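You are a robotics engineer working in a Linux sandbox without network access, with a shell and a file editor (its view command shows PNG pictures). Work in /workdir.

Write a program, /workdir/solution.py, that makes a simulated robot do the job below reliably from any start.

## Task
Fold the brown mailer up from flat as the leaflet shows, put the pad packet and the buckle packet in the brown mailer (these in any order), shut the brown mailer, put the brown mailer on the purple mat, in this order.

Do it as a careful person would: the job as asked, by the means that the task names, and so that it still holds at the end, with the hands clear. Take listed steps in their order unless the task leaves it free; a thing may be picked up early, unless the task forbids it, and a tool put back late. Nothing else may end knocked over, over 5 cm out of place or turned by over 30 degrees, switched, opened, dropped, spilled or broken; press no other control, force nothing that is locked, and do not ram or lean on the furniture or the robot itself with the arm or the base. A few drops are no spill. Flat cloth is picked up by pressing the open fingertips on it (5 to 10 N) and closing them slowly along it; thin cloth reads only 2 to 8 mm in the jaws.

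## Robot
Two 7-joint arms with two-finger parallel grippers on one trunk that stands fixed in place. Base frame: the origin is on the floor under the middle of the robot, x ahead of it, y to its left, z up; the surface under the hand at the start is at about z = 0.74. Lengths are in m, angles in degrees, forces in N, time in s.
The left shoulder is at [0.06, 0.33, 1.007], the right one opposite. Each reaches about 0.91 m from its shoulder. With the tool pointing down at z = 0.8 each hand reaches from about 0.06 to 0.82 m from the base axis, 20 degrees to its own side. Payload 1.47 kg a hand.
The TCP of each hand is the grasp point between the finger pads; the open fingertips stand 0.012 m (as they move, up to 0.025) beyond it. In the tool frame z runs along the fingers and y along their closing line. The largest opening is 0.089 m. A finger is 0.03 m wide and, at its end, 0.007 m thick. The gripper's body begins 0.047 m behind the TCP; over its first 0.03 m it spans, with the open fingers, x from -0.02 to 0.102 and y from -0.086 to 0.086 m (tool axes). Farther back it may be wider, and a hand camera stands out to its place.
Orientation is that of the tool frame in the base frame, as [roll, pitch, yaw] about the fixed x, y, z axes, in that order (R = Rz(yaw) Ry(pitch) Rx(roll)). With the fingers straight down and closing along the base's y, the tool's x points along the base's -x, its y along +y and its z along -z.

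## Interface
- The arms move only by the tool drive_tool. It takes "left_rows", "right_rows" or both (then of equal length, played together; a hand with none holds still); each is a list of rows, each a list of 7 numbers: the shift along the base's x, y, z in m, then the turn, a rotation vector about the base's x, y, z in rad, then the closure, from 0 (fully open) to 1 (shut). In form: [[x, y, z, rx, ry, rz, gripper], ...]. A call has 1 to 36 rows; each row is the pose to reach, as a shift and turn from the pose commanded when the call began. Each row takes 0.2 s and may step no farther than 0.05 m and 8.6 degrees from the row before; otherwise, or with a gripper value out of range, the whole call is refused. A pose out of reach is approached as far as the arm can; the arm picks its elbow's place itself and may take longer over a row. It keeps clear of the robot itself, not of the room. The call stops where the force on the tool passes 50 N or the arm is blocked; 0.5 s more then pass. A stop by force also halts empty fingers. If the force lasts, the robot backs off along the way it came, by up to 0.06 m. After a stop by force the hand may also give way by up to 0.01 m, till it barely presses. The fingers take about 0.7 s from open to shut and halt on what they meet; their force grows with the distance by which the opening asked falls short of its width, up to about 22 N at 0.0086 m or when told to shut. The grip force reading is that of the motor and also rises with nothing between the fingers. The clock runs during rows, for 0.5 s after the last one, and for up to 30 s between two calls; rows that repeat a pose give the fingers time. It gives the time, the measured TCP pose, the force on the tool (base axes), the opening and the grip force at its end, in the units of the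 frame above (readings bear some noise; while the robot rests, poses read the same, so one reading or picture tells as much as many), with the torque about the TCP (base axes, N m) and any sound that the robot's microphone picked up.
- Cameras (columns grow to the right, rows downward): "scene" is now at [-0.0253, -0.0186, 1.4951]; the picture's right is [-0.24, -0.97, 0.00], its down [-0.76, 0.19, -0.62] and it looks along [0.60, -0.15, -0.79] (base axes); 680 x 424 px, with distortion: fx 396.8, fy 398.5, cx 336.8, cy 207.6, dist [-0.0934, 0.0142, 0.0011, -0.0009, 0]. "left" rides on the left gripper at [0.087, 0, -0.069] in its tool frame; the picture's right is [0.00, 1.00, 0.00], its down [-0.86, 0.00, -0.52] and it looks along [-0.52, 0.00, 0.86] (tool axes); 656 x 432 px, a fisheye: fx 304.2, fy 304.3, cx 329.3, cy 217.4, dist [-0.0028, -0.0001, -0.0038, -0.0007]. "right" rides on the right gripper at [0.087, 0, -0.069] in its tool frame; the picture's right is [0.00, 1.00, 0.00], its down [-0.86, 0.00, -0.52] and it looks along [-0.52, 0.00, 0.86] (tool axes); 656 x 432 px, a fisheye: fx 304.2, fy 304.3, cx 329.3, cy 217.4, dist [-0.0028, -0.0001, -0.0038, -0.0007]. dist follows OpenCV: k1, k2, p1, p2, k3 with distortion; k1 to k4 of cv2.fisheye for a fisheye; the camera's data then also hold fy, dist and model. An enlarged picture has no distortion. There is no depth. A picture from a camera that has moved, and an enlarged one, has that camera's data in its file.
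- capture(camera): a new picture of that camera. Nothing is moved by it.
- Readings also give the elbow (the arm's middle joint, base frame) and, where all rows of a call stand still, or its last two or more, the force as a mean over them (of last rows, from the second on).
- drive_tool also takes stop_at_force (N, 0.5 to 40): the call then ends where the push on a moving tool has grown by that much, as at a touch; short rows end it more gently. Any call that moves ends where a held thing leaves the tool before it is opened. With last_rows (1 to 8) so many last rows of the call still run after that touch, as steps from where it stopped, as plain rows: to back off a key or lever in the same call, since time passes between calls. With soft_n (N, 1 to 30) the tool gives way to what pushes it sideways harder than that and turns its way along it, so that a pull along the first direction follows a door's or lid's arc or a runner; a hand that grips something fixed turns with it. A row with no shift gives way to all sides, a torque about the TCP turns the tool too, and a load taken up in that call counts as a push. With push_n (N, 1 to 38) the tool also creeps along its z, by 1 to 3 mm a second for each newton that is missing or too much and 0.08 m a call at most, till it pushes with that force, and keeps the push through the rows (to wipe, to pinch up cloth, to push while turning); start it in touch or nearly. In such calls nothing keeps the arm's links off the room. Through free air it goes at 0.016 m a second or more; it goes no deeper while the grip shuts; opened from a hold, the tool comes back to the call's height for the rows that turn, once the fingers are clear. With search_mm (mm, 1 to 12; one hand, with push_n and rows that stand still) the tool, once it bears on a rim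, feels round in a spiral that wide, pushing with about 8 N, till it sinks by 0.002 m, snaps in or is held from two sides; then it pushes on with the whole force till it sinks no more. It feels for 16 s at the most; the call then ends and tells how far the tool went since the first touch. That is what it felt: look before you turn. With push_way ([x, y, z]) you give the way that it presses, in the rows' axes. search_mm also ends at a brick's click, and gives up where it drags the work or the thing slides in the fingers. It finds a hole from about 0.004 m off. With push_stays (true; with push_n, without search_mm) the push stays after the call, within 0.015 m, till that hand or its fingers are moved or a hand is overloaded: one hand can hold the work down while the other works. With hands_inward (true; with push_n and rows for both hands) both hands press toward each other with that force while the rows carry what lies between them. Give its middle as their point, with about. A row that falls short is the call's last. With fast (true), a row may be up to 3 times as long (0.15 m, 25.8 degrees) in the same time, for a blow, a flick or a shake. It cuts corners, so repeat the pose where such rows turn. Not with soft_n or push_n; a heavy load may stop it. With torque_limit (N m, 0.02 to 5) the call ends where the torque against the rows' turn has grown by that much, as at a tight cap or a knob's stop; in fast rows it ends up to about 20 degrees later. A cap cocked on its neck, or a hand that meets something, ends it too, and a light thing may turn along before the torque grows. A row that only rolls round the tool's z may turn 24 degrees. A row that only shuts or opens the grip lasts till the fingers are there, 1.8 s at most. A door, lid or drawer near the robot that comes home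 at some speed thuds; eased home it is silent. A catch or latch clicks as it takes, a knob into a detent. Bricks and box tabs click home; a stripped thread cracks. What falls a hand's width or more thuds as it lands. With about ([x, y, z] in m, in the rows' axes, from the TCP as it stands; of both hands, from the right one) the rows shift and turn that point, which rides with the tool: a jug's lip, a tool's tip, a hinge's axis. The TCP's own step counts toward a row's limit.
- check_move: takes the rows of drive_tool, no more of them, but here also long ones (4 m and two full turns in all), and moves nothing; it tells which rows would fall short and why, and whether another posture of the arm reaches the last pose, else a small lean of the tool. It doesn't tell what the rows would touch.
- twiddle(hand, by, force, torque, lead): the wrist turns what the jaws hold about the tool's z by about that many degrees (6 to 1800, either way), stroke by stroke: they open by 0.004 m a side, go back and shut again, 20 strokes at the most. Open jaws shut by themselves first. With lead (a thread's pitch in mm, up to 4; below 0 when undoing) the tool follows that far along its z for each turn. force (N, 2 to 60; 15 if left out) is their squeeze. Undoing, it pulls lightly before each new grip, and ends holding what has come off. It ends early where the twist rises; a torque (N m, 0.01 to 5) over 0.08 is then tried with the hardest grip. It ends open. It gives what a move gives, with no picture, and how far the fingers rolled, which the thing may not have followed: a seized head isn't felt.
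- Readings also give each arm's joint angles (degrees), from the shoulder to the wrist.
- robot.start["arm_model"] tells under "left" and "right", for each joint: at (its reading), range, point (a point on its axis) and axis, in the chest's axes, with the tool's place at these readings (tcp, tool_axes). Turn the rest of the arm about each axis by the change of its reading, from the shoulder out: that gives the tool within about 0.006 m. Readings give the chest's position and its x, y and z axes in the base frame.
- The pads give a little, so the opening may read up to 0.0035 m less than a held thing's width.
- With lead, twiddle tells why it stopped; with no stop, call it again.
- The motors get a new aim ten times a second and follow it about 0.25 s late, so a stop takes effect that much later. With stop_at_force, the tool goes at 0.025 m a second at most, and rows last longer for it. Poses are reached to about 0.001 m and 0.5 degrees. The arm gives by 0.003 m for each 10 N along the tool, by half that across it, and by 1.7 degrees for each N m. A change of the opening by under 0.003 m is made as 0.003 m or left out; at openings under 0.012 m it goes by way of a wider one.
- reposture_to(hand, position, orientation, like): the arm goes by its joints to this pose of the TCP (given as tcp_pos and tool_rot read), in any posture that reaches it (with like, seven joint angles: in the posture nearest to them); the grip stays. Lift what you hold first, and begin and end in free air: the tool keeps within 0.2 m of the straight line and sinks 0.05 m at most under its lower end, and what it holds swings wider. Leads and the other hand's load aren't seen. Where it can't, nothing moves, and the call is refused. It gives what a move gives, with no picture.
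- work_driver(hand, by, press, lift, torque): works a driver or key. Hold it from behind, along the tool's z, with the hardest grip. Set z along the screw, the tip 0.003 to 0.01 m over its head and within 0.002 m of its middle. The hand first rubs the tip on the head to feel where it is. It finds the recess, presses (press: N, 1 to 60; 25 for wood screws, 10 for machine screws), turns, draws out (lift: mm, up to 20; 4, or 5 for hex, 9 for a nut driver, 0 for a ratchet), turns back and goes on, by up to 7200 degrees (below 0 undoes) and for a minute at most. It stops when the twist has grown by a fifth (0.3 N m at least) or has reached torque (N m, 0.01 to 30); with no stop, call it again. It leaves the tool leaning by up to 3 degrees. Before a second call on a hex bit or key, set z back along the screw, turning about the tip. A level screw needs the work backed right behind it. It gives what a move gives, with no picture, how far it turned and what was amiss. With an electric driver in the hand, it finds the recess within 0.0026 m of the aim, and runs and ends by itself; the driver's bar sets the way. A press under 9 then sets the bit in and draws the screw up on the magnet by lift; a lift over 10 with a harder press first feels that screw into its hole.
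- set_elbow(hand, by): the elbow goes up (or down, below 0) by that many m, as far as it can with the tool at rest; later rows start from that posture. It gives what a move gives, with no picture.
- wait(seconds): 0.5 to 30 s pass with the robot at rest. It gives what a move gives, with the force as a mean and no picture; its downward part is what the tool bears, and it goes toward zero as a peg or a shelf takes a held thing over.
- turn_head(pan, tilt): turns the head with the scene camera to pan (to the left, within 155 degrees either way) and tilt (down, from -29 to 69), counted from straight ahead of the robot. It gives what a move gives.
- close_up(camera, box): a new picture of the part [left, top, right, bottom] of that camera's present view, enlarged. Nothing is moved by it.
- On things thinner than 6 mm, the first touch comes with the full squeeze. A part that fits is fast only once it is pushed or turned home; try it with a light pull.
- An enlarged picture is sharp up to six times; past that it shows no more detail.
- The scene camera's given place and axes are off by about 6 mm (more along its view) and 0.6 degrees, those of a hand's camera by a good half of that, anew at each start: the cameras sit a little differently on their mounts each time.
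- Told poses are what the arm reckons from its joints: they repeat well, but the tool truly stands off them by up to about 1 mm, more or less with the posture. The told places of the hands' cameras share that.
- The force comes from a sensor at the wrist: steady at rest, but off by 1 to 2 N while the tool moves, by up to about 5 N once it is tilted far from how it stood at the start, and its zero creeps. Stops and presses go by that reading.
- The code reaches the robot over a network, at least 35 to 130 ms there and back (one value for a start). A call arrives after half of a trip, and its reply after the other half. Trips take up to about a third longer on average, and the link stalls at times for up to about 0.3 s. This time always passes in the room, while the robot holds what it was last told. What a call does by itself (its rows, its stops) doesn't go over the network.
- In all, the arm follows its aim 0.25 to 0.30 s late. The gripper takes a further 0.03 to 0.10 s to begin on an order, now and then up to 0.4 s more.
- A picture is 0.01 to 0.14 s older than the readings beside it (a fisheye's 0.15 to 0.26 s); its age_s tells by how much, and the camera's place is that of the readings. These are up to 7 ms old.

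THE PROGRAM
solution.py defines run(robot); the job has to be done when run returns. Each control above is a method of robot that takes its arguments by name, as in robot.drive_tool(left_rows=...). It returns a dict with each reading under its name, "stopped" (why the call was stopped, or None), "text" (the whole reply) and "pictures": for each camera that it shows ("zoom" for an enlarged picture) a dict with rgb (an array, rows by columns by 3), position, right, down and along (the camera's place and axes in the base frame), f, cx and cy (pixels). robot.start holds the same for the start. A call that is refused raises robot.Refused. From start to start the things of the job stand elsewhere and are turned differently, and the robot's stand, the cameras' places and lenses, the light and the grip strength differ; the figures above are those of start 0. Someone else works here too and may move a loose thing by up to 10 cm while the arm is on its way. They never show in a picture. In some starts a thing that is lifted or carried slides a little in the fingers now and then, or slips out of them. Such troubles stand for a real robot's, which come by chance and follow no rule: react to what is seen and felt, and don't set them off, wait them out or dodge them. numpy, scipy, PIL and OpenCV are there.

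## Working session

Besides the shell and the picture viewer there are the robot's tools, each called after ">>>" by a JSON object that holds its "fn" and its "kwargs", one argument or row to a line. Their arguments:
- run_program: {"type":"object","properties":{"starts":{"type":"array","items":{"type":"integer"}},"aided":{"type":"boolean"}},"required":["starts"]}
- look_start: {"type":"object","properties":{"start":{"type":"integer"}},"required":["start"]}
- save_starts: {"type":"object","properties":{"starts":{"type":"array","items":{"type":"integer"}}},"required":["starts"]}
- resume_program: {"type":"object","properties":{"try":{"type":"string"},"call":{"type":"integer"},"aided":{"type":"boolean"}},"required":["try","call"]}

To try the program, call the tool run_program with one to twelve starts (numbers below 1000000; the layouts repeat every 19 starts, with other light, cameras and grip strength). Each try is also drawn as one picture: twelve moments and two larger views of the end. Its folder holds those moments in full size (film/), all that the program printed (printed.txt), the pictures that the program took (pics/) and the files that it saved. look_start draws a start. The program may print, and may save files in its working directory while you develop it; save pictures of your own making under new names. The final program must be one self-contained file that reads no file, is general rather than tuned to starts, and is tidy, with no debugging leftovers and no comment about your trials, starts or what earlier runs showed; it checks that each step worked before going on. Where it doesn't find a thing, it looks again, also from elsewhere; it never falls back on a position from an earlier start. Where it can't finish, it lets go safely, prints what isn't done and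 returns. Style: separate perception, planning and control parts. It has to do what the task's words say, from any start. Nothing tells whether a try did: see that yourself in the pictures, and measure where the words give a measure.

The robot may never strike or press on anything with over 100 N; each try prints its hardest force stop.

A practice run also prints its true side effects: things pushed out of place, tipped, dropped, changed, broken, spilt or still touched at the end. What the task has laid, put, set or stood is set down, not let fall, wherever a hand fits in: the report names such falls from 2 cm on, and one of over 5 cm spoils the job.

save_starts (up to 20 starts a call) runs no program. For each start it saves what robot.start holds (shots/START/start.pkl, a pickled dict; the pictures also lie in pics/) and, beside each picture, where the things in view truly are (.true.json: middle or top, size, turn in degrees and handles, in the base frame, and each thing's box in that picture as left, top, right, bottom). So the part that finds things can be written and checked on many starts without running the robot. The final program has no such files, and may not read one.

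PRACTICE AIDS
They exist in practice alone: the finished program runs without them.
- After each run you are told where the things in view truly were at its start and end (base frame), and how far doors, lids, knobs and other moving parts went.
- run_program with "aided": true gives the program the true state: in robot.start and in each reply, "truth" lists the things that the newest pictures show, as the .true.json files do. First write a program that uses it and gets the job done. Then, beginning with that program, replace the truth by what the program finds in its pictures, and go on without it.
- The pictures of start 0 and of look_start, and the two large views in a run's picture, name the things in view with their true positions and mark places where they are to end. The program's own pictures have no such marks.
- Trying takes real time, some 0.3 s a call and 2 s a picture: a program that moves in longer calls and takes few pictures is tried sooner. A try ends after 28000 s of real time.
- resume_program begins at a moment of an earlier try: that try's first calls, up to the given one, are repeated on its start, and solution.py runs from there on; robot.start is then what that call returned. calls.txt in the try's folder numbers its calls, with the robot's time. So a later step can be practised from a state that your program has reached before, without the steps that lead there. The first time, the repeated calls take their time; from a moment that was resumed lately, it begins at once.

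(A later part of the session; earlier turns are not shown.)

View /workdir/pics/t.png

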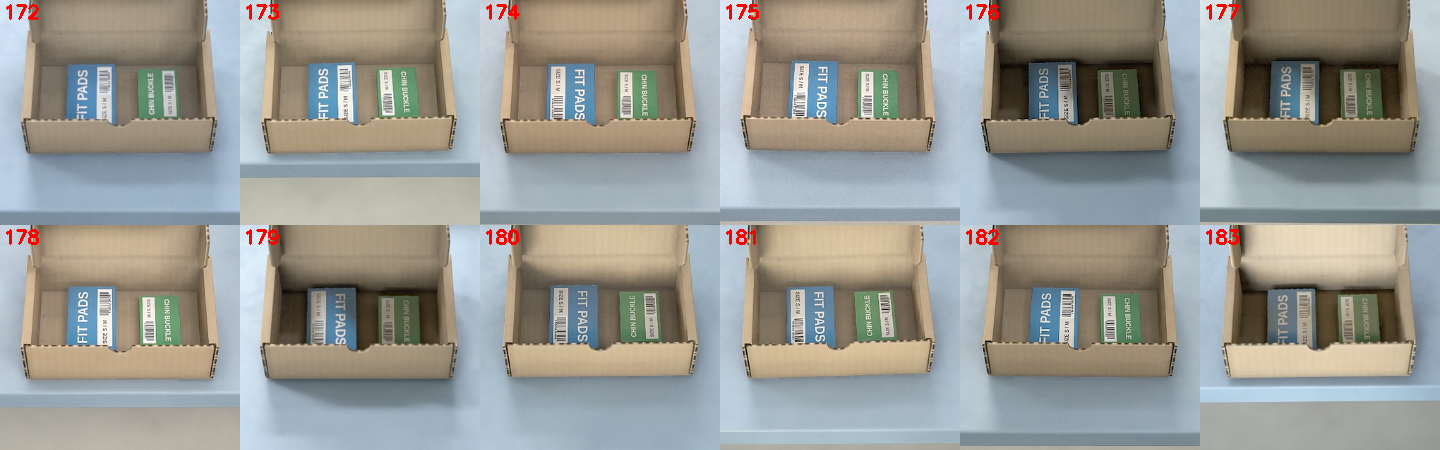

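```bash
cd /workdir; ls runs/088_start175; wc -l runs/088*/calls.txt; cat src/e_job.py
```

```text
calls.txt
film
film.png
pics
printed.txt
solution.py
   429 runs/088_start172/calls.txt
   419 runs/088_start173/calls.txt
   402 runs/088_start174/calls.txt
   462 runs/088_start175/calls.txt
   417 runs/088_start176/calls.txt
   406 runs/088_start177/calls.txt
   402 runs/088_start178/calls.txt
   417 runs/088_start179/calls.txt
   390 runs/088_start180/calls.txt
   408 runs/088_start181/calls.txt
   405 runs/088_start182/calls.txt
   407 runs/088_start183/calls.txt
  4964 total
# ================================================================================================
# The job
# ================================================================================================

class Job:
    """The steps of the job, each checked by eye or by feel and tried again where it failed."""

    def __init__(self, robot):
        self.arms, self.eyes = Arms(robot), Eyes(robot)
        self.route = []
        self.steps = [
            ("look the bench over", self.look_over),
            ("lay the blank out", self.lay_out),
            ("measure the blank", lambda: self.calibrate(self.work_place)),
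            ("fold the front wall up", self.fold_front),
            ("fold the back wall up", self.fold_back),
            ("fold the right ears in", lambda: self.fold_ears(RIGHT)),
            ("roll the right wall over", lambda: self.roll_side(RIGHT)),
            ("fold the left ears in", lambda: self.fold_ears(LEFT)),
            ("roll the left wall over", lambda: self.roll_side(LEFT)),
            ("square the walls", self.square_walls),
            ("lock the left wall", lambda: self.lock_side(LEFT)),
            ("lock the right wall", lambda: self.lock_side(RIGHT)),
            ("put the buckle packet in", lambda: self.pack("buckle")),
            ("put the pad packet in", lambda: self.pack("pad")),
            ("fold the tuck flap", self.fold_tuck),
            ("fold the right wing", lambda: self.fold_wing(RIGHT)),
            ("fold the left wing", lambda: self.fold_wing(LEFT)),
            ("shut the lid", self.shut),
            ("put the mailer on the mat", self.dispatch),
        ]
        self.holds = {}
        self.shapes = dict.fromkeys(HAND, "flat")
        self.mat = self.work_place = self.tray_place = self.pivot = self.sighting = None

    def run(self):
        while self.steps:
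            self.attempt(self.steps[0][1])
            self.steps.pop(0)

    def attempt(self, step, tries=7):
        for tries_left in reversed(range(tries)):
            self.arms.frame = self.eyes.mailer.place
            try:
                return step()
            except Hitch as hitch:
                if not tries_left:
                    raise GiveUp(hitch) from hitch
                self.withdraw()

    def withdraw(self, fully=False):
        """Take the hands out of the way. A wall that would spring open stays pinched."""
        arms = self.arms
        for side in HAND:
            if side not in self.holds:
                arms.retreat(side)
        self.let_go(*[side for side, hold in reversed(self.holds.items())
                      if fully or hold is not WALL_PINCH or not arms.on_wall(side)])

    # --- Looking --------------------------------------------------------------------------------

    def find(self, what, finder):
        found = self.eyes.search(finder)
        if found is None:
            raise Hitch(f"the {what} is not in sight")
        return found

    def locate(self):
        """Look at the mailer and take its frame for the moves to come."""
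        eyes, expected = self.eyes, self.eyes.mailer.place
        eyes.inspect()
        if not eyes.track():
            self.withdraw()
            self.arms.frame = self.find("mailer", eyes.find_mailer)
            eyes.explain_miss(expected)
            raise Hitch("the mailer is not as it was")
        self.arms.frame = eyes.mailer.place

    def shift_to(self, place):
        """Take the frame in which the mailer will stand once the hands have moved it."""
        self.arms.frame, self.eyes.mailer = place, Mailer(place, self.eyes.mailer.folds)

    def fold(self, name):
        return self.eyes.mailer.folds.get(name, 0)

    # --- Holding --------------------------------------------------------------------------------

    def hold_down(self, spot, force, posture=None):
        """Press the card on the table with the left hand."""
        arms = self.arms
        if self.holds.get(LEFT) is spot:
            return
        arms.repose(LEFT, spot.moved(-70, -10, 130), posture)
        self.locate()
        arms.follow(LEFT, [spot.moved(z=80)])
        arms.press(LEFT, spot, force)
        self.holds[LEFT] = spot
        self.eyes.assume({"floor": 0})

    def hold_wall(self, side):
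        """Pinch a finished side wall."""
        arms = self.arms
        if self.holds.get(side) is WALL_GRIP:
            return
        self.let_go(*HAND)
        above = WALL_GRIP.but(gap=30).backed(75)
        arms.repose(side, above.moved(80, 0, 20).on(side), WIDE_POSTURE)
        self.locate()
        arms.follow(side, on_side(side, [above, above.backed(-25)]))
        arms.probe({side: [WALL_GRIP.but(gap=30).on(side)]})
        arms.follow(side, on_side(side, [WALL_GRIP.but(gap=gap) for gap in (14, 0, 0, 0)]))
        self.holds[side] = WALL_GRIP
        if not arms.on_wall(side):
            raise Hitch("the wall is not between the fingers")
        self.settle(side, 4)

    def centre_tray(self, tolerance):
        """Leave the finished tray at its place, with the hands off it."""
        if not self.eyes.mailer.place.near(self.tray_place, tolerance, 8):
            self.let_go(*HAND)
            self.hold_wall(RIGHT)
        self.let_go(*HAND)

    def settle(self, side, depth):
        """Bear down on a pinched wall, after drawing the tray to its place if it has strayed."""
        arms, grip = self.arms, self.holds[side].on(side)
        if -side not in self.holds and not arms.frame.near(self.tray_place, 10, 3.5):
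            self.shift_to(self.tray_place)
            arms.follow(side, [grip], step=6, swing=2)
        arms.follow(side, [grip.moved(z=-depth)])

    def let_go(self, *sides):
        """Take holding hands off the mailer and out of the way."""
        arms = self.arms
        for side in filter(self.holds.get, sides):
            spot = self.holds.pop(side)
            if spot is WALL_GRIP or spot is WALL_PINCH:
                eased = arms.aimed(side).but(*arms.relaxed(side).tip)
                opened = eased.but(gap=30 if spot is WALL_GRIP else 84)
                arms.follow(side, [eased, opened, opened, opened.backed(85)])
            else:
                arms.lift(side, 85)
            arms.follow(side, [arms.aimed(side).but(x=170 * side, z=120).moved(y=-15)])
            arms.stand_aside(side)
            if spot is WALL_PINCH:
                self.read_side(side)

    # --- Laying the blank out -------------------------------------------------------------------

    def look_over(self):
        self.arms.clear_view(*HAND)
        self.eyes.face_bench()
        self.choose_places()
        self.calibrate(self.work_place)
        self.arms.clear_view(*HAND)
        self.choose_places()

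    def choose_places(self):
        self.mat = self.find("mat", Plan.mat)
        depth, front = self.eyes.plan.free_depth(-200, 160), self.eyes.plan.corners[0, 1]
        self.work_place, self.tray_place = work_place(self.mat, depth, front), tray_place(depth)
        self.pivot = turning_point(self.work_place, depth, front)

    def calibrate(self, place):
        """Show the blank to all the cameras, from over a place."""
        arms, eyes = self.arms, self.eyes
        self.find("blank", eyes.find_mailer)
        arms.frame, views = place, []
        first, last = CALIBRATION_POSES
        for side in HAND:
            arms.repose(side, first.on(side), WIDE_POSTURE)
        for path in ([first], [Pose((first.tip + last.tip) / 2, aim(155)), last]):
            arms.move({side: on_side(side, path + path[-1:] * 2) for side in HAND},
                      swing=16, fast=True)
            views += [eyes.view(camera) for camera in HAND.values()]
        arms.stand_aside(*HAND)
        if not eyes.calibrate(views):
            raise Hitch("the cameras do not agree on the blank")

    def lay_out(self):
        """Slide the blank to the work place, after taking any packet out of its way."""
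        arms, eyes = self.arms, self.eyes
        earlier = None
        for tolerance in (12, 20, 20, 20, 25, 30):
            arms.clear_view(*HAND)
            start = self.find("blank", eyes.find_mailer)
            self.route = drag_route(start, self.pivot, self.work_place)
            for name, centre in eyes.plan.packets().items():
                if clearance(centre, self.route) < 45:
                    self.attempt(lambda: self.park(name, self.pick(name)))
            if start.near(self.work_place, tolerance, 4):
                return
            arms.frame, paths = BENCH, drag_stroke(start, self.pivot, self.work_place, self.mat)
            for side, path in paths.items():
                arms.repose(side, path[0].moved(z=70))
            arms.move({side: path[:1] * 2 for side, path in paths.items()})
            if eyes.is_unmoved() or (earlier and earlier.near(start, 5, 2)):
                arms.move(paths, step=3)
            earlier = start
        raise Hitch("the blank does not slide")

    def tow(self, place):
        """Draw the mailer to a place by its front wall, unless it is there."""
        arms = self.arms
        self.let_go(*HAND)
        self.locate()
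        if arms.frame.near(place, 11, 6):
            return
        over = FRONT_PINCH.but(z=75, gap=50)
        come = [over.moved(90, -15, 45), over.moved(y=-6)]
        arms.follow(RIGHT, come)
        arms.probe({RIGHT: [FRONT_PINCH.but(gap=50).moved(y=-4)]})
        arms.follow(RIGHT, [FRONT_PINCH.but(gap=gap) for gap in (25, 10, 0, 0, 0)])
        self.shift_to(place)
        arms.follow(RIGHT, [FRONT_PINCH], step=6, swing=2)
        arms.follow(RIGHT, [FRONT_PINCH.but(gap=gap) for gap in (10, 30, 50)] + come[::-1])
        arms.stand_aside(RIGHT)
        self.locate()

    # --- Folding the tray -----------------------------------------------------------------------

    def read_wall(self, name):
        """The front or back wall's angle, read a second time once the mailer has been tracked."""
        eyes, shapes = self.eyes, wall_shapes(name)
        eyes.inspect()
        eyes.read(shapes)
        eyes.track()
        self.arms.frame = eyes.mailer.place
        return eyes.read(shapes)

    def fold_front(self):
        arms = self.arms
        if not self.eyes.mailer.place.near(self.work_place, 32, 6):
            self.lay_out()
        arms.frame = self.eyes.mailer.place
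        self.hold_down(FRONT_HOLD, 25)
        if self.fold("front") < 10:
            braced = arms.aimed(LEFT).moved(0, -12, -1)  # against the pad's push on the edge
            arms.follow(LEFT, [braced], step=2)
            self.locate()
            arms.repose(RIGHT, FRONT_PEEL.hover().moved(x=90))
            arms.crack(RIGHT, FRONT_PEEL)
            arms.follow(RIGHT, [FRONT_PEEL.hover(z).moved(y=-3) for z in (14, 100)])
            arms.stand_aside(RIGHT)
            self.eyes.assume({"front": 12})
        self.locate()
        arms.repose(RIGHT, FRONT_PEEL.hover().moved(x=90))
        arms.crease(RIGHT, *front_crease(), seconds=4)
        arms.stand_aside(RIGHT)
        self.let_go(*HAND)
        if self.read_wall("front") < 70:
            raise Hitch("the front wall does not stand")

    def fold_back(self):
        arms, eyes = self.arms, self.eyes
        angle = self.read_wall("back")
        if angle >= 0 and not arms.frame.near(self.work_place, 35, 8):
            self.tow(self.work_place)
        if angle < 25:
            self.hold_down(BACK_HOLD, 20, WIDE_POSTURE)
            self.locate()
            arms.repose(RIGHT, BACK_PEEL.hover().moved(x=60, y=-40))
            arms.crack(RIGHT, BACK_PEEL)
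            arms.raise_flap(RIGHT, BACK_PEEL, 95)
            arms.follow(RIGHT, back_release())
            if self.read_wall("back") < 25:
                raise Hitch("the back wall did not come up")
            arms.lift(LEFT, 90)
            arms.follow(LEFT, [FLAP_HOLD.moved(z=90)])
            arms.press(LEFT, FLAP_HOLD, 25)
            self.holds[LEFT] = FLAP_HOLD
        else:
            self.hold_down(FLAP_HOLD, 25)
            arms.repose(RIGHT, Pose((220, 60, 190), aim(0)))
        arms.crease(RIGHT, *back_crease(min(self.fold("back") - 3, 70)), seconds=4)
        arms.stand_aside(RIGHT)
        self.let_go(*HAND)
        if self.read_wall("back") < 82:
            raise Hitch("the back wall does not stand")
        eyes.read_fold("front", 60, 100, 2)

    def hold_for(self, side):
        """Steady the tray while the hand of a side builds that side."""
        if -side in self.holds:
            return
        if self.shapes[-side] == "rolled":
            self.hold_wall(-side)
        elif side == RIGHT:
            self.tow(self.tray_place._replace(x=self.work_place.x))
            self.hold_down(FLOOR_HOLD, 18, WIDE_POSTURE)
        else:
            self.roll_side(RIGHT)

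    def fold_ears(self, side):
        arms, eyes = self.arms, self.eyes
        ears = {1: f"{HAND[side]} back ear", -1: f"{HAND[side]} front ear"}
        self.hold_for(side)
        self.locate()
        for way, name in ears.items():
            if self.fold(name) < 75:
                come, bend, leave = ear_crease(side, way)
                arms.crease(side, come + bend, leave, seconds=3.5)
        if self.shapes[-side] != "rolled":
            arms.follow(side, back_nudge(side, 84))
        arms.stand_aside(side)
        eyes.assume(dict.fromkeys(ears.values(), 92))
        eyes.inspect()
        eyes.read_fold("back", 64, 100, 2)
        eyes.read_fold("front", 64, 100, 2)
        if min([eyes.read_fold(name, -40, 120, 4) for name in ears.values()]) < 75:
            raise Hitch("an ear does not stay folded")

    def read_side(self, side):
        self.eyes.inspect()
        self.shapes[side] = self.eyes.read({name: roll_folds(side, name) for name in ROLL_SHAPES})
        return self.shapes[side]

    def roll_side(self, side):
        """Roll a side wall over its ears and keep it pinched."""
        arms, peel = self.arms, SIDE_PEEL[side]
        if side in self.holds:
            return
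        shape = self.read_side(side)
        self.hold_for(side)
        self.locate()
        if shape in ("flat", "cracked", "sagging"):
            arms.follow(side, [peel.hover()])
            arms.tare(side)
            if shape == "flat":
                arms.crack(side, peel)
            arms.raise_flap(side, peel, 100)
            arms.crease(side, *roll_over(side), seconds=2)
        if shape == "rolled":
            arms.follow(side, [WALL_PINCH.but(z=z, gap=30).on(side) for z in (110, 24)])
            arms.follow(side, [WALL_PINCH.on(side)] * 4)
        else:
            arms.follow(side, roll_gather(side))
            arms.follow(side, roll_home(side))
        self.holds[side] = WALL_PINCH
        if not arms.on_wall(side):
            raise Hitch("the side wall did not close")
        self.eyes.assume(roll_folds(side, "rolled"))
        if self.holds[-side] is FLOOR_HOLD:
            self.let_go(-side)
        self.settle(side, 6)

    def square_walls(self):
        """Push the front and back walls upright, so that their ears sink under the crests."""
        arms, eyes = self.arms, self.eyes
        self.hold_for(LEFT)
        self.let_go(LEFT)
        self.locate()
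        for good_enough in (84, 78):
            arms.follow(LEFT, back_nudge(LEFT, 97) + front_nudge(LEFT, 97))
            arms.stand_aside(LEFT)
            eyes.inspect()
            if min(eyes.read_fold(name, 70, 100, 2) for name in ("back", "front")) >= good_enough:
                return
        raise Hitch("the walls lean outward")

    def lock_side(self, side):
        """Draw the liner's tab into the floor by sliding the pinch down, then press it home."""
        arms = self.arms
        self.roll_side(side)
        for _ in range(9):
            arms.follow(side, [arms.aimed(side).moved(*arms.force(side)[:2] / 2, -2.5)] * 4)
            if arms.heard("click"):
                break
        else:
            arms.wait(6)
        self.let_go(side)
        if self.shapes[side] == "rolled":
            self.locate()
            arms.follow(side, [CREST_PRESS.moved(z=50).on(side)])
            arms.press(side, CREST_PRESS.on(side), 20)
            self.holds[side] = CREST_PRESS
            arms.wait(2)
            self.let_go(side)
            self.eyes.assume({"front": 90, "back": 90})
        if self.read_side(side) != "rolled":
            raise Hitch("the side wall did not lock")

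    # --- Handling the packets -------------------------------------------------------------------

    def obstacles(self, name=None, place=None):
        """Points of the tall things and of the low things, with a packet's close neighbour."""
        plan = self.eyes.plan
        low = [CARD.edges(self.eyes.mailer)[0]]
        tall = np.r_[low[0], plan.leaflet_points[::23] + 90 * Z]
        for other, centre in plan.packets().items():
            if place and other != name and np.linalg.norm(centre - place.origin) < 130:
                neighbour = self.eyes.find_packet(plan, other) or Place(*centre[:2], place.yaw)
                low.append(footprint(other, neighbour))
        return tall, np.concatenate(low)

    def confirm(self, name, rough):
        """A packet's place by the hand camera. Under glare, two sightings by the head will do."""
        place, clarity = fit_packet(self.eyes.view("left"), name, rough)
        if clarity > CLEAR_EDGES and abs(wrap(place.yaw - rough.yaw, 180)) < 20:
            return place
        earlier, self.sighting = self.sighting, rough.origin
        if earlier is None or np.linalg.norm(earlier - rough.origin) > 5:
            raise Hitch(f"the {name} packet is not where it was")
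        return rough

    def pick(self, name):
        """Take a packet in the left hand and lift it off the table. Gives the grasp."""
        arms, eyes = self.arms, self.eyes
        arms.frame = BENCH
        arms.clear_view(LEFT)
        rough = self.find(f"{name} packet", lambda plan: eyes.find_packet(plan, name))
        grasp = choose_grasp(name, rough, self.obstacles(name, rough))
        gap = grasp.opening
        arms.repose(LEFT, grasp.pose(rough.x, rough.y).moved(z=90))
        arms.follow(LEFT, [grasp.pose(rough.x, rough.y).moved(z=35).but(gap=gap)] * 2)
        place = self.confirm(name, rough)
        grasp = grasp._replace(camera=grasp.camera + wrap(place.yaw - grasp.camera, 90))
        spot = grasp.pose(place.x, place.y).but(gap=gap)
        arms.follow(LEFT, [spot.moved(z=22)])
        arms.probe({LEFT: [spot]})
        held = spot.but(gap=grasp.width - 10)
        arms.follow(LEFT, [held.moved(z=z) for z in (0, 0, 0, 0, 8, CARRYING_HEIGHT)], holding=True)
        if abs(arms.gap(LEFT) - grasp.width) > 5:
            raise Hitch(f"the {name} packet is not in the fingers")
        return grasp

    def set_down(self, pose):
        """Lower the held packet to a pose and let go. Tells whether it got far enough down."""
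        arms, start = self.arms, self.arms.aimed(LEFT)
        arms.follow(LEFT, [pose.but(gap=start.gap)], step=5, holding=True, stop_at_force=5)
        if arms.aimed(LEFT).tip[2] > pose.tip[2] + 28:
            arms.follow(LEFT, [start], holding=True)
            return False
        opened = arms.aimed(LEFT).but(gap=arms.gap(LEFT) + 8)
        arms.follow(LEFT, [opened] * 4 + [opened.backed(20), opened.backed(85)])
        return True

    def park(self, name, grasp):
        """Put a held packet down out of the blank's way."""
        arms, plan = self.arms, self.eyes.plan
        others = [centre for other, centre in plan.packets().items() if other != name]
        spots = free_spots(arms.aimed(LEFT).tip, others, self.route, plan.corners)
        x, y = parking_spot(name, grasp, spots, self.obstacles())
        arms.follow(LEFT, [arms.aimed(LEFT).but(x, y)], step=25, holding=True)
        self.set_down(grasp.pose(x, y))

    def is_packed(self, name):
        self.arms.clear_view(LEFT)
        self.locate()
        return self.eyes.evidence.holds(self.eyes.mailer, name)

    def make_room(self, name):
        """Draw the tray away from a packet that lies close beside it. Tells whether it had to."""
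        centre = self.eyes.survey().packets().get(name)
        place = None if centre is None else place_clear_of(centre, self.tray_place)
        if place:
            self.hold_wall(RIGHT)
            self.arms.follow(RIGHT, [WALL_GRIP])
            self.shift_to(place)
            self.arms.follow(RIGHT, [WALL_GRIP], step=6, swing=2)
            self.let_go(RIGHT)
        return bool(place)

    def pack(self, name):
        arms = self.arms
        self.centre_tray(35)
        if self.is_packed(name):
            return
        displaced = self.make_room(name)
        grasp = self.pick(name)
        if displaced or not grasp.enters(name):
            self.park(name, grasp)
            raise Hitch(f"the {name} packet has to be taken in another way")
        self.locate()
        start = arms.aimed(LEFT)
        path, berth = into_tray(name, start, grasp)
        path = [start] + [pose.but(gap=start.gap) for pose in path]
        arms.follow(LEFT, path, step=25, holding=True)
        if self.set_down(berth):
            arms.follow(LEFT, [arms.aimed(LEFT).but(-170, LANE_Y, 120)])
        else:
            arms.follow(LEFT, path[::-1], step=25, holding=True)
            self.set_down(start.moved(z=-CARRYING_HEIGHT))
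        if not self.is_packed(name):
            raise Hitch(f"the {name} packet is not in the mailer")

    # --- Shutting and carrying ------------------------------------------------------------------

    def fold_tuck(self):
        arms = self.arms
        self.hold_wall(LEFT)
        self.locate()
        come, bend, leave = tuck_crease(self.fold("tuck"))
        arms.repose(RIGHT, come[0].moved(x=30), TUCK_POSTURE)
        arms.follow(RIGHT, come)
        arms.crease(RIGHT, bend, leave, seconds=4)
        arms.stand_aside(RIGHT)
        self.eyes.inspect()
        if self.eyes.read_fold("tuck", 0, 100, 4) < 55:
            raise Hitch("the tuck flap does not stay folded")

    def fold_wing(self, side):
        arms = self.arms
        self.hold_wall(-side)
        self.locate()
        come, bend, leave = wing_crease(side)
        arms.repose(side, come[0], WING_POSTURE)
        arms.crease(side, come + bend, leave, seconds=4)
        arms.stand_aside(side)
        self.eyes.inspect()
        if self.eyes.read_fold(f"{HAND[side]} wing", 0, 120, 4) < 78:
            raise Hitch("the wing does not stay folded")

    def shut(self):
        arms = self.arms
        if self.fold("lid") < 84:
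            self.lower_lid()
        felt = self.fold("lid")
        self.locate()
        arms.follow(RIGHT, [SIDE_LOOK.moved(40, 0, 60)] + [SIDE_LOOK] * 3)
        seen = self.eyes.read_lid("right", at_most=max(felt, 81))
        arms.stand_aside(RIGHT)
        if seen < 84:
            raise Hitch("the lid is not shut")

    def lower_lid(self):
        arms, eyes = self.arms, self.eyes
        self.tray_place = self.tray_place._replace(y=min(self.tray_place.y, SHUTTING_Y))
        self.centre_tray(14)
        come, steer, enter, press, leave = lid_shutting()
        arms.repose(RIGHT, CREST_HOLD.moved(80, -10, 60))
        self.locate()
        arms.follow(RIGHT, [CREST_HOLD.moved(*shift) for shift in (
            (30, -10, 50), (5, 0, 12), (0, 0, 3), (0, 0, 0), (0, 0, -3), (0, -1, -6))])
        self.holds[RIGHT] = CREST_HOLD
        arms.repose(LEFT, come[0])
        arms.follow(LEFT, come)
        arms.tare(LEFT)
        eyes.assume({"lid": 35, "tuck": 72})
        arms.follow(LEFT, steer, step=10)
        arms.follow(LEFT, enter, step=2.5)
        if arms.force(LEFT)[2] < 13:
            eyes.assume({"lid": 81, "tuck": 88})
            arms.follow(LEFT, press)
            arms.wait(3)
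            if arms.force(LEFT)[2] < 11:
                eyes.assume({"lid": 90})
        arms.follow(LEFT, [arms.aimed(LEFT).moved(z=10)] + leave)
        arms.stand_aside(LEFT)
        self.let_go(*HAND)

    def dispatch(self):
        arms, eyes = self.arms, self.eyes
        arms.clear_view(RIGHT)
        self.mat = eyes.search(Plan.mat) or self.mat
        self.locate()
        goal = spot_on_mat(self.mat)
        start_lean, end_lean = carrying_lean(eyes.mailer.place), carrying_lean(goal)
        for side, pose in clamp(-40, start_lean, 60).items():
            arms.repose(side, pose, LEANING_POSTURE if side == LEFT else None)
        self.locate()
        start = arms.frame

        def both(pairs):
            arms.move({side: [pair[side] for pair in pairs] for side in HAND}, step=20)

        arms.probe({side: [pose] for side, pose in clamp(-12, start_lean).items()})
        arms.tare(RIGHT)
        both([clamp(squeeze, start_lean) for squeeze in (-2, 4.5, 4.5)])
        if arms.force(RIGHT)[0] < 3:
            raise Hitch("the hands do not bear on the mailer")
        both([clamp(4.5, start_lean, lift) for lift in (3, 8, 14)])
        arms.frame = BENCH
        both([{side: pose.out_of(Place(*(1 - s) * np.array(start) + s * np.array(goal)))
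               for side, pose in clamp(4.5, start_lean + s * (end_lean - start_lean), 14).items()}
              for s in np.linspace(0, 1, 13)[1:]])
        self.shift_to(goal)
        both([clamp(squeeze, end_lean, lift) for squeeze, lift in (
            (4.5, 8), (4.5, 4), (4.5, 1), (4.5, 1), (0, 1), (-4, 1), (-14, 1), (-25, 100))])
        arms.clear_view(*HAND)
        self.locate()
        if not arms.frame.near(eyes.survey().mat() or self.mat, 30, 10):
            raise Hitch("the mailer is not on the mat")


def run(robot):
    job = Job(robot)
    try:
        job.run()
    except Exception as trouble:  # whatever the trouble, the hands must let go
        print(f"Stopped: {trouble}. Not done: {', '.join(what for what, _ in job.steps)}.")
        try:
            job.withdraw(fully=True)
        except (Hitch, robot.Refused) as trouble:
            print(f"The hands could not be taken clear: {trouble}.")
```

>>> {"fn": "run_program", "kwargs": {
  "starts": [184,185,186,187,188,189,190,203,204,207,208,209],
  "aided": false
}}

```text
start 184: the program ran to its end; ended at 837 s after 409 calls; force stops 0; side effects: none; picture: runs/089_start184/film.png
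truly, at the start (base frame, m): brown mailer middle [0.478, -0.043, 0.741], turned -170.0 degrees; pad packet middle [0.414, 0.206, 0.748], turned -100.0 degrees; brown mailer inside top [0.479, -0.047, 0.743], turned -170.0 degrees; buckle packet middle [0.575, 0.192, 0.748], turned -61.0 degrees; purple mat top [0.52, -0.45, 0.742], turned -90.0 degrees; brown mailer right lid wing middle [0.409, -0.216, 0.741], turned to 0.0 degrees (shut 90.0, open 0.0); brown mailer right back ear middle [0.386, -0.139, 0.741], turned to 0.0 degrees (shut 90.0, open 0.0); brown mailer lid middle [0.505, -0.199, 0.741], turned to -0.0 degrees (shut 90.0, open 0.0); brown mailer tuck flap middle [0.518, -0.273, 0.741], turned to -0.0 degrees (shut 90.0, open 0.0); brown mailer back wall middle [0.492, -0.122, 0.741], turned to -0.0 degrees (shut 90.0, open 0.0); brown mailer right outer wall middle [0.363, -0.063, 0.741], turned to -0.0 degrees (shut 90.0, open 0.0); brown mailer right wall top middle [0.332, -0.068, 0.741], turned to -0.0 degrees (shut 90.0, open 0.0); brown mailer right front ear middle [0.359, 0.016, 0.741], turned to -0.0 degrees (shut 90.0, open 0.0); brown mailer right inner wall middle [0.301, -0.073, 0.741], turned to -0.0 degrees (shut 90.0, open 0.0); brown mailer front wall middle [0.465, 0.036, 0.741], turned to 0.0 degrees (shut 90.0, open 0.0); brown mailer left lid wing middle [0.602, -0.183, 0.741], turned to 0.0 degrees (shut 90.0, open 0.0)
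truly, at the end (base frame, m): brown mailer middle [0.518, -0.449, 0.743], turned -90.0 degrees; pad packet middle [0.522, -0.421, 0.753], turned -180.0 degrees; brown mailer front wall middle [0.466, -0.449, 0.772], turned to 89.3 degrees (shut 90.0, open 0.0); brown mailer tuck flap middle [0.469, -0.449, 0.771], turned to 88.4 degrees (shut 90.0, open 0.0); brown mailer lid middle [0.519, -0.449, 0.798], turned to 91.2 degrees (shut 90.0, open 0.0); brown mailer left wall top middle [0.518, -0.364, 0.8], turned to 92.5 degrees (shut 90.0, open 0.0); brown mailer left front ear middle [0.488, -0.364, 0.771], turned to 89.6 degrees (shut 90.0, open 0.0); brown mailer right wall top middle [0.519, -0.534, 0.8], turned to 92.4 degrees (shut 90.0, open 0.0); brown mailer left lid wing middle [0.519, -0.371, 0.778], turned to 88.9 degrees (shut 90.0, open 0.0); brown mailer right front ear middle [0.489, -0.534, 0.771], turned to 89.5 degrees (shut 90.0, open 0.0); brown mailer left inner wall middle [0.518, -0.367, 0.773], turned to 86.8 degrees (shut 90.0, open 0.0); brown mailer left outer wall middle [0.518, -0.36, 0.772], turned to 89.5 degrees (shut 90.0, open 0.0); brown mailer right lid wing middle [0.52, -0.526, 0.778], turned to 89.4 degrees (shut 90.0, open 0.0); brown mailer right inner wall middle [0.519, -0.53, 0.773], turned to 86.9 degrees (shut 90.0, open 0.0); brown mailer right outer wall middle [0.519, -0.537, 0.772], turned to 89.5 degrees (shut 90.0, open 0.0); brown mailer back wall middle [0.569, -0.448, 0.772], turned to 91.1 degrees (shut 90.0, open 0.0)
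truly, parts that move: brown mailer right lid wing turns from 90 (shut) to 0 (open) degrees: 0 at the start, -12.5 to 155.6 on the way, 89.4 at the end; brown mailer right back ear turns from 90 (shut) to 0 (open) degrees: 0 at the start, -64.3 to 156.6 on the way, 89.4 at the end; brown mailer lid turns from 90 (shut) to 0 (open) degrees: -0 at the start, -8.8 to 91.3 on the way, 91.2 at the end; brown mailer tuck flap turns from 90 (shut) to 0 (open) degrees: -0 at the start, -0 to 126.2 on the way, 88.4 at the end; brown mailer back wall turns from 90 (shut) to 0 (open) degrees: -0 at the start, -0 to 159.1 on the way, 91.1 at the end; brown mailer right outer wall turns from 90 (shut) to 0 (open) degrees: -0 at the start, -0 to 90.5 on the way, 89.5 at the end; brown mailer right wall top turns from 90 (shut) to 0 (open) degrees: -0 at the start, -0 to 94.2 on the way, 92.4 at the end; brown mailer right front ear turns from 90 (shut) to 0 (open) degrees: -0 at the start, -46.6 to 157.8 on the way, 89.5 at the end

start 185: the program ran to its end; ended at 849 s after 424 calls; force stops 0; side effects: none; picture: runs/089_start185/film.png
truly, at the start (base frame, m): brown mailer middle [0.576, -0.029, 0.742], turned -134.0 degrees; pad packet middle [0.738, 0.236, 0.748], turned 176.0 degrees; brown mailer inside top [0.579, -0.032, 0.744], turned -134.0 degrees; buckle packet middle [0.584, 0.221, 0.748], turned -37.0 degrees; purple mat top [0.57, -0.35, 0.742], turned -90.0 degrees; brown mailer right inner wall middle [0.451, -0.158, 0.743], turned to -0.0 degrees (shut 90.0, open 0.0); brown mailer right wall top middle [0.472, -0.135, 0.743], turned to -0.0 degrees (shut 90.0, open 0.0); lamp box middle [0.46, 0.771, 0.761], turned -3.0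 degrees; brown mailer right outer wall middle [0.494, -0.113, 0.742], turned to -0.0 degrees (shut 90.0, open 0.0); brown mailer right back ear middle [0.557, -0.161, 0.743], turned to -0.0 degrees (shut 90.0, open 0.0); brown mailer right front ear middle [0.445, -0.051, 0.742], turned to -0.0 degrees (shut 90.0, open 0.0); brown mailer right lid wing middle [0.622, -0.21, 0.743], turned to 0.2 degrees (shut 90.0, open 0.0); pad box middle [0.46, 0.859, 0.756], turned -2.0 degrees; brown mailer back wall middle [0.634, -0.085, 0.743], turned to 0.1 degrees (shut 90.0, open 0.0); brown mailer front wall middle [0.519, 0.027, 0.742], turned to 0.0 degrees (shut 90.0, open 0.0); header sign middle [0.64, 0.795, 0.785], turned 0.0 degrees
truly, at the end (base frame, m): brown mailer middle [0.574, -0.349, 0.743], turned -90.0 degrees; pad packet middle [0.58, -0.324, 0.753], turned 0.0 degrees; brown mailer front wall middle [0.522, -0.35, 0.772], turned to 89.3 degrees (shut 90.0, open 0.0); brown mailer tuck flap middle [0.525, -0.35, 0.771], turned to 88.3 degrees (shut 90.0, open 0.0); brown mailer right wall top middle [0.575, -0.434, 0.8], turned to 92.5 degrees (shut 90.0, open 0.0); brown mailer right front ear middle [0.545, -0.435, 0.771], turned to 89.6 degrees (shut 90.0, open 0.0); brown mailer lid middle [0.575, -0.349, 0.798], turned to 91.2 degrees (shut 90.0, open 0.0); brown mailer right lid wing middle [0.576, -0.426, 0.778], turned to 89.4 degrees (shut 90.0, open 0.0); brown mailer right inner wall middle [0.575, -0.431, 0.773], turned to 86.7 degrees (shut 90.0, open 0.0); brown mailer right outer wall middle [0.575, -0.438, 0.772], turned to 89.5 degrees (shut 90.0, open 0.0); brown mailer left wall top middle [0.574, -0.264, 0.8], turned to 92.6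 degrees (shut 90.0, open 0.0); brown mailer left front ear middle [0.544, -0.265, 0.771], turned to 89.9 degrees (shut 90.0, open 0.0); brown mailer left lid wing middle [0.575, -0.272, 0.778], turned to 88.9 degrees (shut 90.0, open 0.0); brown mailer left inner wall middle [0.574, -0.268, 0.773], turned to 86.6 degrees (shut 90.0, open 0.0); brown mailer left outer wall middle [0.574, -0.261, 0.772], turned to 89.5 degrees (shut 90.0, open 0.0); brown mailer back wall middle [0.625, -0.349, 0.772], turned to 91.1 degrees (shut 90.0, open 0.0)
truly, parts that move: brown mailer right inner wall turns from 90 (shut) to 0 (open) degrees: -0 at the start, -0 to 109.7 on the way, 86.7 at the end; brown mailer right wall top turns from 90 (shut) to 0 (open) degrees: -0 at the start, -0 to 94.4 on the way, 92.5 at the end; brown mailer right outer wall turns from 90 (shut) to 0 (open) degrees: -0 at the start, -0 to 90.5 on the way, 89.5 at the end; brown mailer right back ear turns from 90 (shut) to 0 (open) degrees: -0 at the start, -70.2 to 156.7 on the way, 89.5 at the end; brown mailer right front ear turns from 90 (shut) to 0 (open) degrees: -0 at the start, -69.5 to 159.9 on the way, 89.6 at the end; brown mailer right lid wing turns from 90 (shut) to 0 (open) degrees: 0.2 at the start, -9.1 to 155 on the way, 89.4 at the end; brown mailer back wall turns from 90 (shut) to 0 (open) degrees: 0.1 at the start, -0 to 160.5 on the way, 91.1 at the end; brown mailer front wall turns from 90 (shut) to 0 (open) degrees: 0 at the start, -0.1 to 158.3 on the way, 89.3 at the end

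start 186: the program ran to its end; ended at 898 s after 431 calls; force stops 0; side effects: none; picture: runs/089_start186/film.png
truly, at the start (base frame, m): brown mailer middle [0.533, -0.028, 0.741], turned -179.0 degrees; pad packet middle [0.62, 0.221, 0.748], turned -102.0 degrees; brown mailer inside top [0.533, -0.032, 0.743], turned -179.0 degrees; buckle packet middle [0.448, 0.176, 0.748], turned -33.0 degrees; purple mat top [0.52, -0.4, 0.742], turned -90.0 degrees; brown mailer left lid wing middle [0.634, -0.184, 0.741], turned to 0.0 degrees (shut 90.0, open 0.0); brown mailer lid middle [0.537, -0.186, 0.741], turned to -0.0 degrees (shut 90.0, open 0.0); brown mailer tuck flap middle [0.539, -0.261, 0.741], turned to -0.0 degrees (shut 90.0, open 0.0); brown mailer left back ear middle [0.642, -0.104, 0.741], turned to 0.0 degrees (shut 90.0, open 0.0); brown mailer back wall middle [0.535, -0.108, 0.741], turned to -0.0 degrees (shut 90.0, open 0.0); brown mailer right lid wing middle [0.439, -0.189, 0.741], turned to 0.0 degrees (shut 90.0, open 0.0); brown mailer left outer wall middle [0.65, -0.025, 0.741], turned to -0.0 degrees (shut 90.0, open 0.0); brown mailer right back ear middle [0.427, -0.109, 0.741], turned to 0.0 degrees (shut 90.0, open 0.0); brown mailer left wall top middle [0.681, -0.024, 0.741], turned to -0.0 degrees (shut 90.0, open 0.0); brown mailer left inner wall middle [0.712, -0.023, 0.741], turned to -0.0 degrees (shut 90.0, open 0.0); brown mailer right front ear middle [0.423, 0.048, 0.741], turned to -0.0 degrees (shut 90.0, open 0.0)
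truly, at the end (base frame, m): brown mailer middle [0.52, -0.399, 0.743], turned -90.0 degrees; pad packet middle [0.523, -0.372, 0.753], turned 180.0 degrees; brown mailer front wall middle [0.468, -0.4, 0.772], turned to 89.3 degrees (shut 90.0, open 0.0); brown mailer tuck flap middle [0.471, -0.4, 0.771], turned to 88.3 degrees (shut 90.0, open 0.0); brown mailer lid middle [0.52, -0.399, 0.798], turned to 91.2 degrees (shut 90.0, open 0.0); brown mailer right wall top middle [0.521, -0.485, 0.8], turned to 92.5 degrees (shut 90.0, open 0.0); brown mailer right front ear middle [0.491, -0.485, 0.771], turned to 89.5 degrees (shut 90.0, open 0.0); brown mailer right lid wing middle [0.521, -0.477, 0.778], turned to 88.9 degrees (shut 90.0, open 0.0); brown mailer left wall top middle [0.52, -0.314, 0.8], turned to 92.8 degrees (shut 90.0, open 0.0); brown mailer right inner wall middle [0.521, -0.481, 0.773], turned to 86.8 degrees (shut 90.0, open 0.0); brown mailer right outer wall middle [0.521, -0.488, 0.772], turned to 89.5 degrees (shut 90.0, open 0.0); brown mailer left front ear middle [0.49, -0.314, 0.771], turned to 89.6 degrees (shut 90.0, open 0.0); brown mailer left lid wing middle [0.521, -0.322, 0.778], turned to 88.9 degrees (shut 90.0, open 0.0); brown mailer left inner wall middle [0.52, -0.318, 0.772], turned to 86.5 degrees (shut 90.0, open 0.0); brown mailer left outer wall middle [0.52, -0.311, 0.772], turned to 89.5 degrees (shut 90.0, open 0.0); brown mailer back wall middle [0.571, -0.399, 0.772], turned to 91.1 degrees (shut 90.0, open 0.0)
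truly, parts that move: brown mailer left lid wing turns from 90 (shut) to 0 (open) degrees: 0 at the start, 0 to 152.7 on the way, 88.9 at the end; brown mailer lid turns from 90 (shut) to 0 (open) degrees: -0 at the start, -12.1 to 91.3 on the way, 91.2 at the end; brown mailer tuck flap turns from 90 (shut) to 0 (open) degrees: -0 at the start, -0.3 to 125.3 on the way, 88.3 at the end; brown mailer left back ear turns from 90 (shut) to 0 (open) degrees: 0 at the start, -73.3 to 158.2 on the way, 89.5 at the end; brown mailer back wall turns from 90 (shut) to 0 (open) degrees: -0 at the start, -0 to 161.3 on the way, 91.1 at the end; brown mailer right lid wing turns from 90 (shut) to 0 (open) degrees: 0 at the start, -9.6 to 152.5 on the way, 88.9 at the end; brown mailer left outer wall turns from 90 (shut) to 0 (open) degrees: -0 at the start, -0.9 to 90.5 on the way, 89.5 at the end; brown mailer right back ear turns from 90 (shut) to 0 (open) degrees: 0 at the start, -73.3 to 156.5 on the way, 89.4 at the end

start 187: the program ran to its end; ended at 849 s after 399 calls; force stops 0; side effects: none; picture: runs/089_start187/film.png
truly, at the start (base frame, m): brown mailer middle [0.539, 0.054, 0.741], turned -46.0 degrees; pad packet middle [0.469, 0.433, 0.748], turned -47.0 degrees; brown mailer inside top [0.542, 0.057, 0.743], turned -46.0 degrees; buckle packet middle [0.477, 0.309, 0.748], turned -40.0 degrees; purple mat top [0.57, -0.3, 0.742], turned -90.0 degrees; brown mailer right front ear middle [0.557, -0.078, 0.741], turned to -0.0 degrees (shut 90.0, open 0.0); brown mailer front wall middle [0.481, -0.001, 0.741], turned to 0.0 degrees (shut 90.0, open 0.0); brown mailer right outer wall middle [0.62, -0.03, 0.741], turned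 to -0.0 degrees (shut 90.0, open 0.0); brown mailer left front ear middle [0.408, 0.077, 0.741], turned to -0.0 degrees (shut 90.0, open 0.0); brown mailer right wall top middle [0.642, -0.053, 0.741], turned to -0.0 degrees (shut 90.0, open 0.0); brown mailer right inner wall middle [0.664, -0.076, 0.741], turned to -0.0 degrees (shut 90.0, open 0.0); brown mailer left inner wall middle [0.414, 0.183, 0.741], turned to -0.0 degrees (shut 90.0, open 0.0); brown mailer left wall top middle [0.436, 0.161, 0.741], turned to -0.0 degrees (shut 90.0, open 0.0); brown mailer left outer wall middle [0.458, 0.138, 0.741], turned to -0.0 degrees (shut 90.0, open 0.0); brown mailer left back ear middle [0.521, 0.186, 0.741], turned to 0.0 degrees (shut 90.0, open 0.0); brown mailer right back ear middle [0.67, 0.031, 0.741], turned to 0.0 degrees (shut 90.0, open 0.0)
truly, at the end (base frame, m): brown mailer middle [0.569, -0.299, 0.743], turned -90.0 degrees; pad packet middle [0.573, -0.271, 0.753], turned 180.0 degrees; brown mailer right wall top middle [0.569, -0.384, 0.8], turned to 92.7 degrees (shut 90.0, open 0.0); brown mailer right front ear middle [0.54, -0.384, 0.771], turned to 89.4 degrees (shut 90.0, open 0.0); brown mailer front wall middle [0.517, -0.299, 0.772], turned to 89.3 degrees (shut 90.0, open 0.0); brown mailer tuck flap middle [0.52, -0.299, 0.771], turned to 88.4 degrees (shut 90.0, open 0.0); brown mailer right lid wing middle [0.57, -0.376, 0.778], turned to 88.9 degrees (shut 90.0, open 0.0); brown mailer right outer wall middle [0.569, -0.387, 0.772], turned to 89.5 degrees (shut 90.0, open 0.0); brown mailer right inner wall middle [0.569, -0.38, 0.773], turned to 86.6 degrees (shut 90.0, open 0.0); brown mailer lid middle [0.57, -0.299,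 0.798], turned to 91.2 degrees (shut 90.0, open 0.0); brown mailer left wall top middle [0.569, -0.214, 0.8], turned to 92.6 degrees (shut 90.0, open 0.0); brown mailer left front ear middle [0.54, -0.214, 0.771], turned to 89.5 degrees (shut 90.0, open 0.0); brown mailer left lid wing middle [0.57, -0.222, 0.778], turned to 88.9 degrees (shut 90.0, open 0.0); brown mailer back wall middle [0.62, -0.299, 0.772], turned to 91.1 degrees (shut 90.0, open 0.0); brown mailer left inner wall middle [0.569, -0.218, 0.773], turned to 86.6 degrees (shut 90.0, open 0.0); brown mailer left outer wall middle [0.569, -0.21, 0.772], turned to 89.5 degrees (shut 90.0, open 0.0)
truly, parts that move: brown mailer right front ear turns from 90 (shut) to 0 (open) degrees: -0 at the start, -53.2 to 159.3 on the way, 89.4 at the end; brown mailer front wall turns from 90 (shut) to 0 (open) degrees: 0 at the start, -0.1 to 153.3 on the way, 89.3 at the end; brown mailer right outer wall turns from 90 (shut) to 0 (open) degrees: -0 at the start, -0 to 90.4 on the way, 89.5 at the end; brown mailer left front ear turns from 90 (shut) to 0 (open) degrees: -0 at the start, -53.2 to 158.1 on the way, 89.5 at the end; brown mailer right wall top turns from 90 (shut) to 0 (open) degrees: -0 at the start, -0 to 94.2 on the way, 92.7 at the end; brown mailer right inner wall turns from 90 (shut) to 0 (open) degrees: -0 at the start, -0 to 109.5 on the way, 86.6 at the end; brown mailer left inner wall turns from 90 (shut) to 0 (open) degrees: -0 at the start, -0 to 109.3 on the way, 86.6 at the end; brown mailer left wall top turns from 90 (shut) to 0 (open) degrees: -0 at the start, -0.6 to 94.3 on the way, 92.6 at the end

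start 188: the program ran to its end; ended at 808 s after 402 calls; force stops 0; side effects: none; picture: runs/089_start188/film.png
truly, at the start (base frame, m): brown mailer middle [0.422, 0.023, 0.741], turned -113.0 degrees; pad packet middle [0.326, 0.306, 0.748], turned 27.0 degrees; brown mailer inside top [0.426, 0.022, 0.743], turned -113.0 degrees; buckle packet middle [0.641, 0.149, 0.748], turned -164.0 degrees; purple mat top [0.47, -0.4, 0.742], turned -90.0 degrees; brown mailer right back ear middle [0.453, -0.106, 0.741], turned to 0.0 degrees (shut 90.0, open 0.0); brown mailer right wall top middle [0.364, -0.114, 0.741], turned to -0.0 degrees (shut 90.0, open 0.0); brown mailer right inner wall middle [0.352, -0.143, 0.741], turned to -0.0 degrees (shut 90.0, open 0.0); brown mailer right outer wall middle [0.377, -0.085, 0.741], turned to -0.0 degrees (shut 90.0, open 0.0); brown mailer right lid wing middle [0.53, -0.129, 0.741], turned to 0.0 degrees (shut 90.0, open 0.0); brown mailer left front ear middle [0.391, 0.153, 0.741], turned to -0.0 degrees (shut 90.0, open 0.0); brown mailer front wall middle [0.348, 0.054, 0.741], turned to 0.0 degrees (shut 90.0, open 0.0); brown mailer back wall middle [0.496, -0.008, 0.741], turned to -0.0 degrees (shut 90.0, open 0.0); brown mailer left outer wall middle [0.467, 0.131, 0.741], turned to -0.0 degrees (shut 90.0, open 0.0); brown mailer right front ear middle [0.308, -0.045, 0.741], turned to -0.0 degrees (shut 90.0, open 0.0); brown mailer left wall top middle [0.48, 0.16, 0.741], turned to -0.0 degrees (shut 90.0, open 0.0)
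truly, at the end (base frame, m): brown mailer middle [0.471, -0.398, 0.743], turned -90.0 degrees; pad packet middle [0.475, -0.371, 0.753], turned -180.0 degrees; brown mailer lid middle [0.471, -0.398, 0.798], turned to 91.2 degrees (shut 90.0, open 0.0); brown mailer right wall top middle [0.472, -0.484, 0.8], turned to 92.7 degrees (shut 90.0, open 0.0); brown mailer front wall middle [0.419, -0.399, 0.772], turned to 89.3 degrees (shut 90.0, open 0.0); brown mailer tuck flap middle [0.422, -0.399, 0.771], turned to 88.4 degrees (shut 90.0, open 0.0); brown mailer right front ear middle [0.442, -0.484, 0.771], turned to 89.5 degrees (shut 90.0, open 0.0); brown mailer right lid wing middle [0.472, -0.476, 0.778], turned to 88.9 degrees (shut 90.0, open 0.0); brown mailer left wall top middle [0.47, -0.313, 0.8], turned to 92.1 degrees (shut 90.0, open 0.0); brown mailer right inner wall middle [0.471, -0.48, 0.773], turned to 86.6 degrees (shut 90.0, open 0.0); brown mailer right outer wall middle [0.472, -0.487, 0.772], turned to 89.5 degrees (shut 90.0, open 0.0); brown mailer left front ear middle [0.441, -0.314, 0.771], turned to 89.7 degrees (shut 90.0, open 0.0); brown mailer left lid wing middle [0.471, -0.321, 0.778], turned to 89.0 degrees (shut 90.0, open 0.0); brown mailer left inner wall middle [0.47, -0.317, 0.773], turned to 87.1 degrees (shut 90.0, open 0.0); brown mailer left outer wall middle [0.47, -0.31, 0.772], turned to 89.5 degrees (shut 90.0, open 0.0); brown mailer back wall middle [0.522, -0.398, 0.772], turned to 91.1 degrees (shut 90.0, open 0.0)
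truly, parts that move: brown mailer right back ear turns from 90 (shut) to 0 (open) degrees: 0 at the start, -72.1 to 154.9 on the way, 89.5 at the end; brown mailer right wall top turns from 90 (shut) to 0 (open) degrees: -0 at the start, -0 to 94.5 on the way, 92.7 at the end; brown mailer right inner wall turns from 90 (shut) to 0 (open) degrees: -0 at the start, -0 to 109.6 on the way, 86.6 at the end; brown mailer right outer wall turns from 90 (shut) to 0 (open) degrees: -0 at the start, -0 to 90.5 on the way, 89.5 at the end; brown mailer right lid wing turns from 90 (shut) to 0 (open) degrees: 0 at the start, -8 to 153.9 on the way, 88.9 at the end; brown mailer left front ear turns from 90 (shut) to 0 (open) degrees: -0 at the start, -48.2 to 161.7 on the way, 89.7 at the end; brown mailer front wall turns from 90 (shut) to 0 (open) degrees: 0 at the start, 0 to 151.9 on the way, 89.3 at the end; brown mailer back wall turns from 90 (shut) to 0 (open) degrees: -0 at the start, -0 to 161.1 on the way, 91.1 at the end

start 189: the program ran to its end; ended at 1034 s after 503 calls; force stops 0; side effects: none; picture: runs/089_start189/film.png
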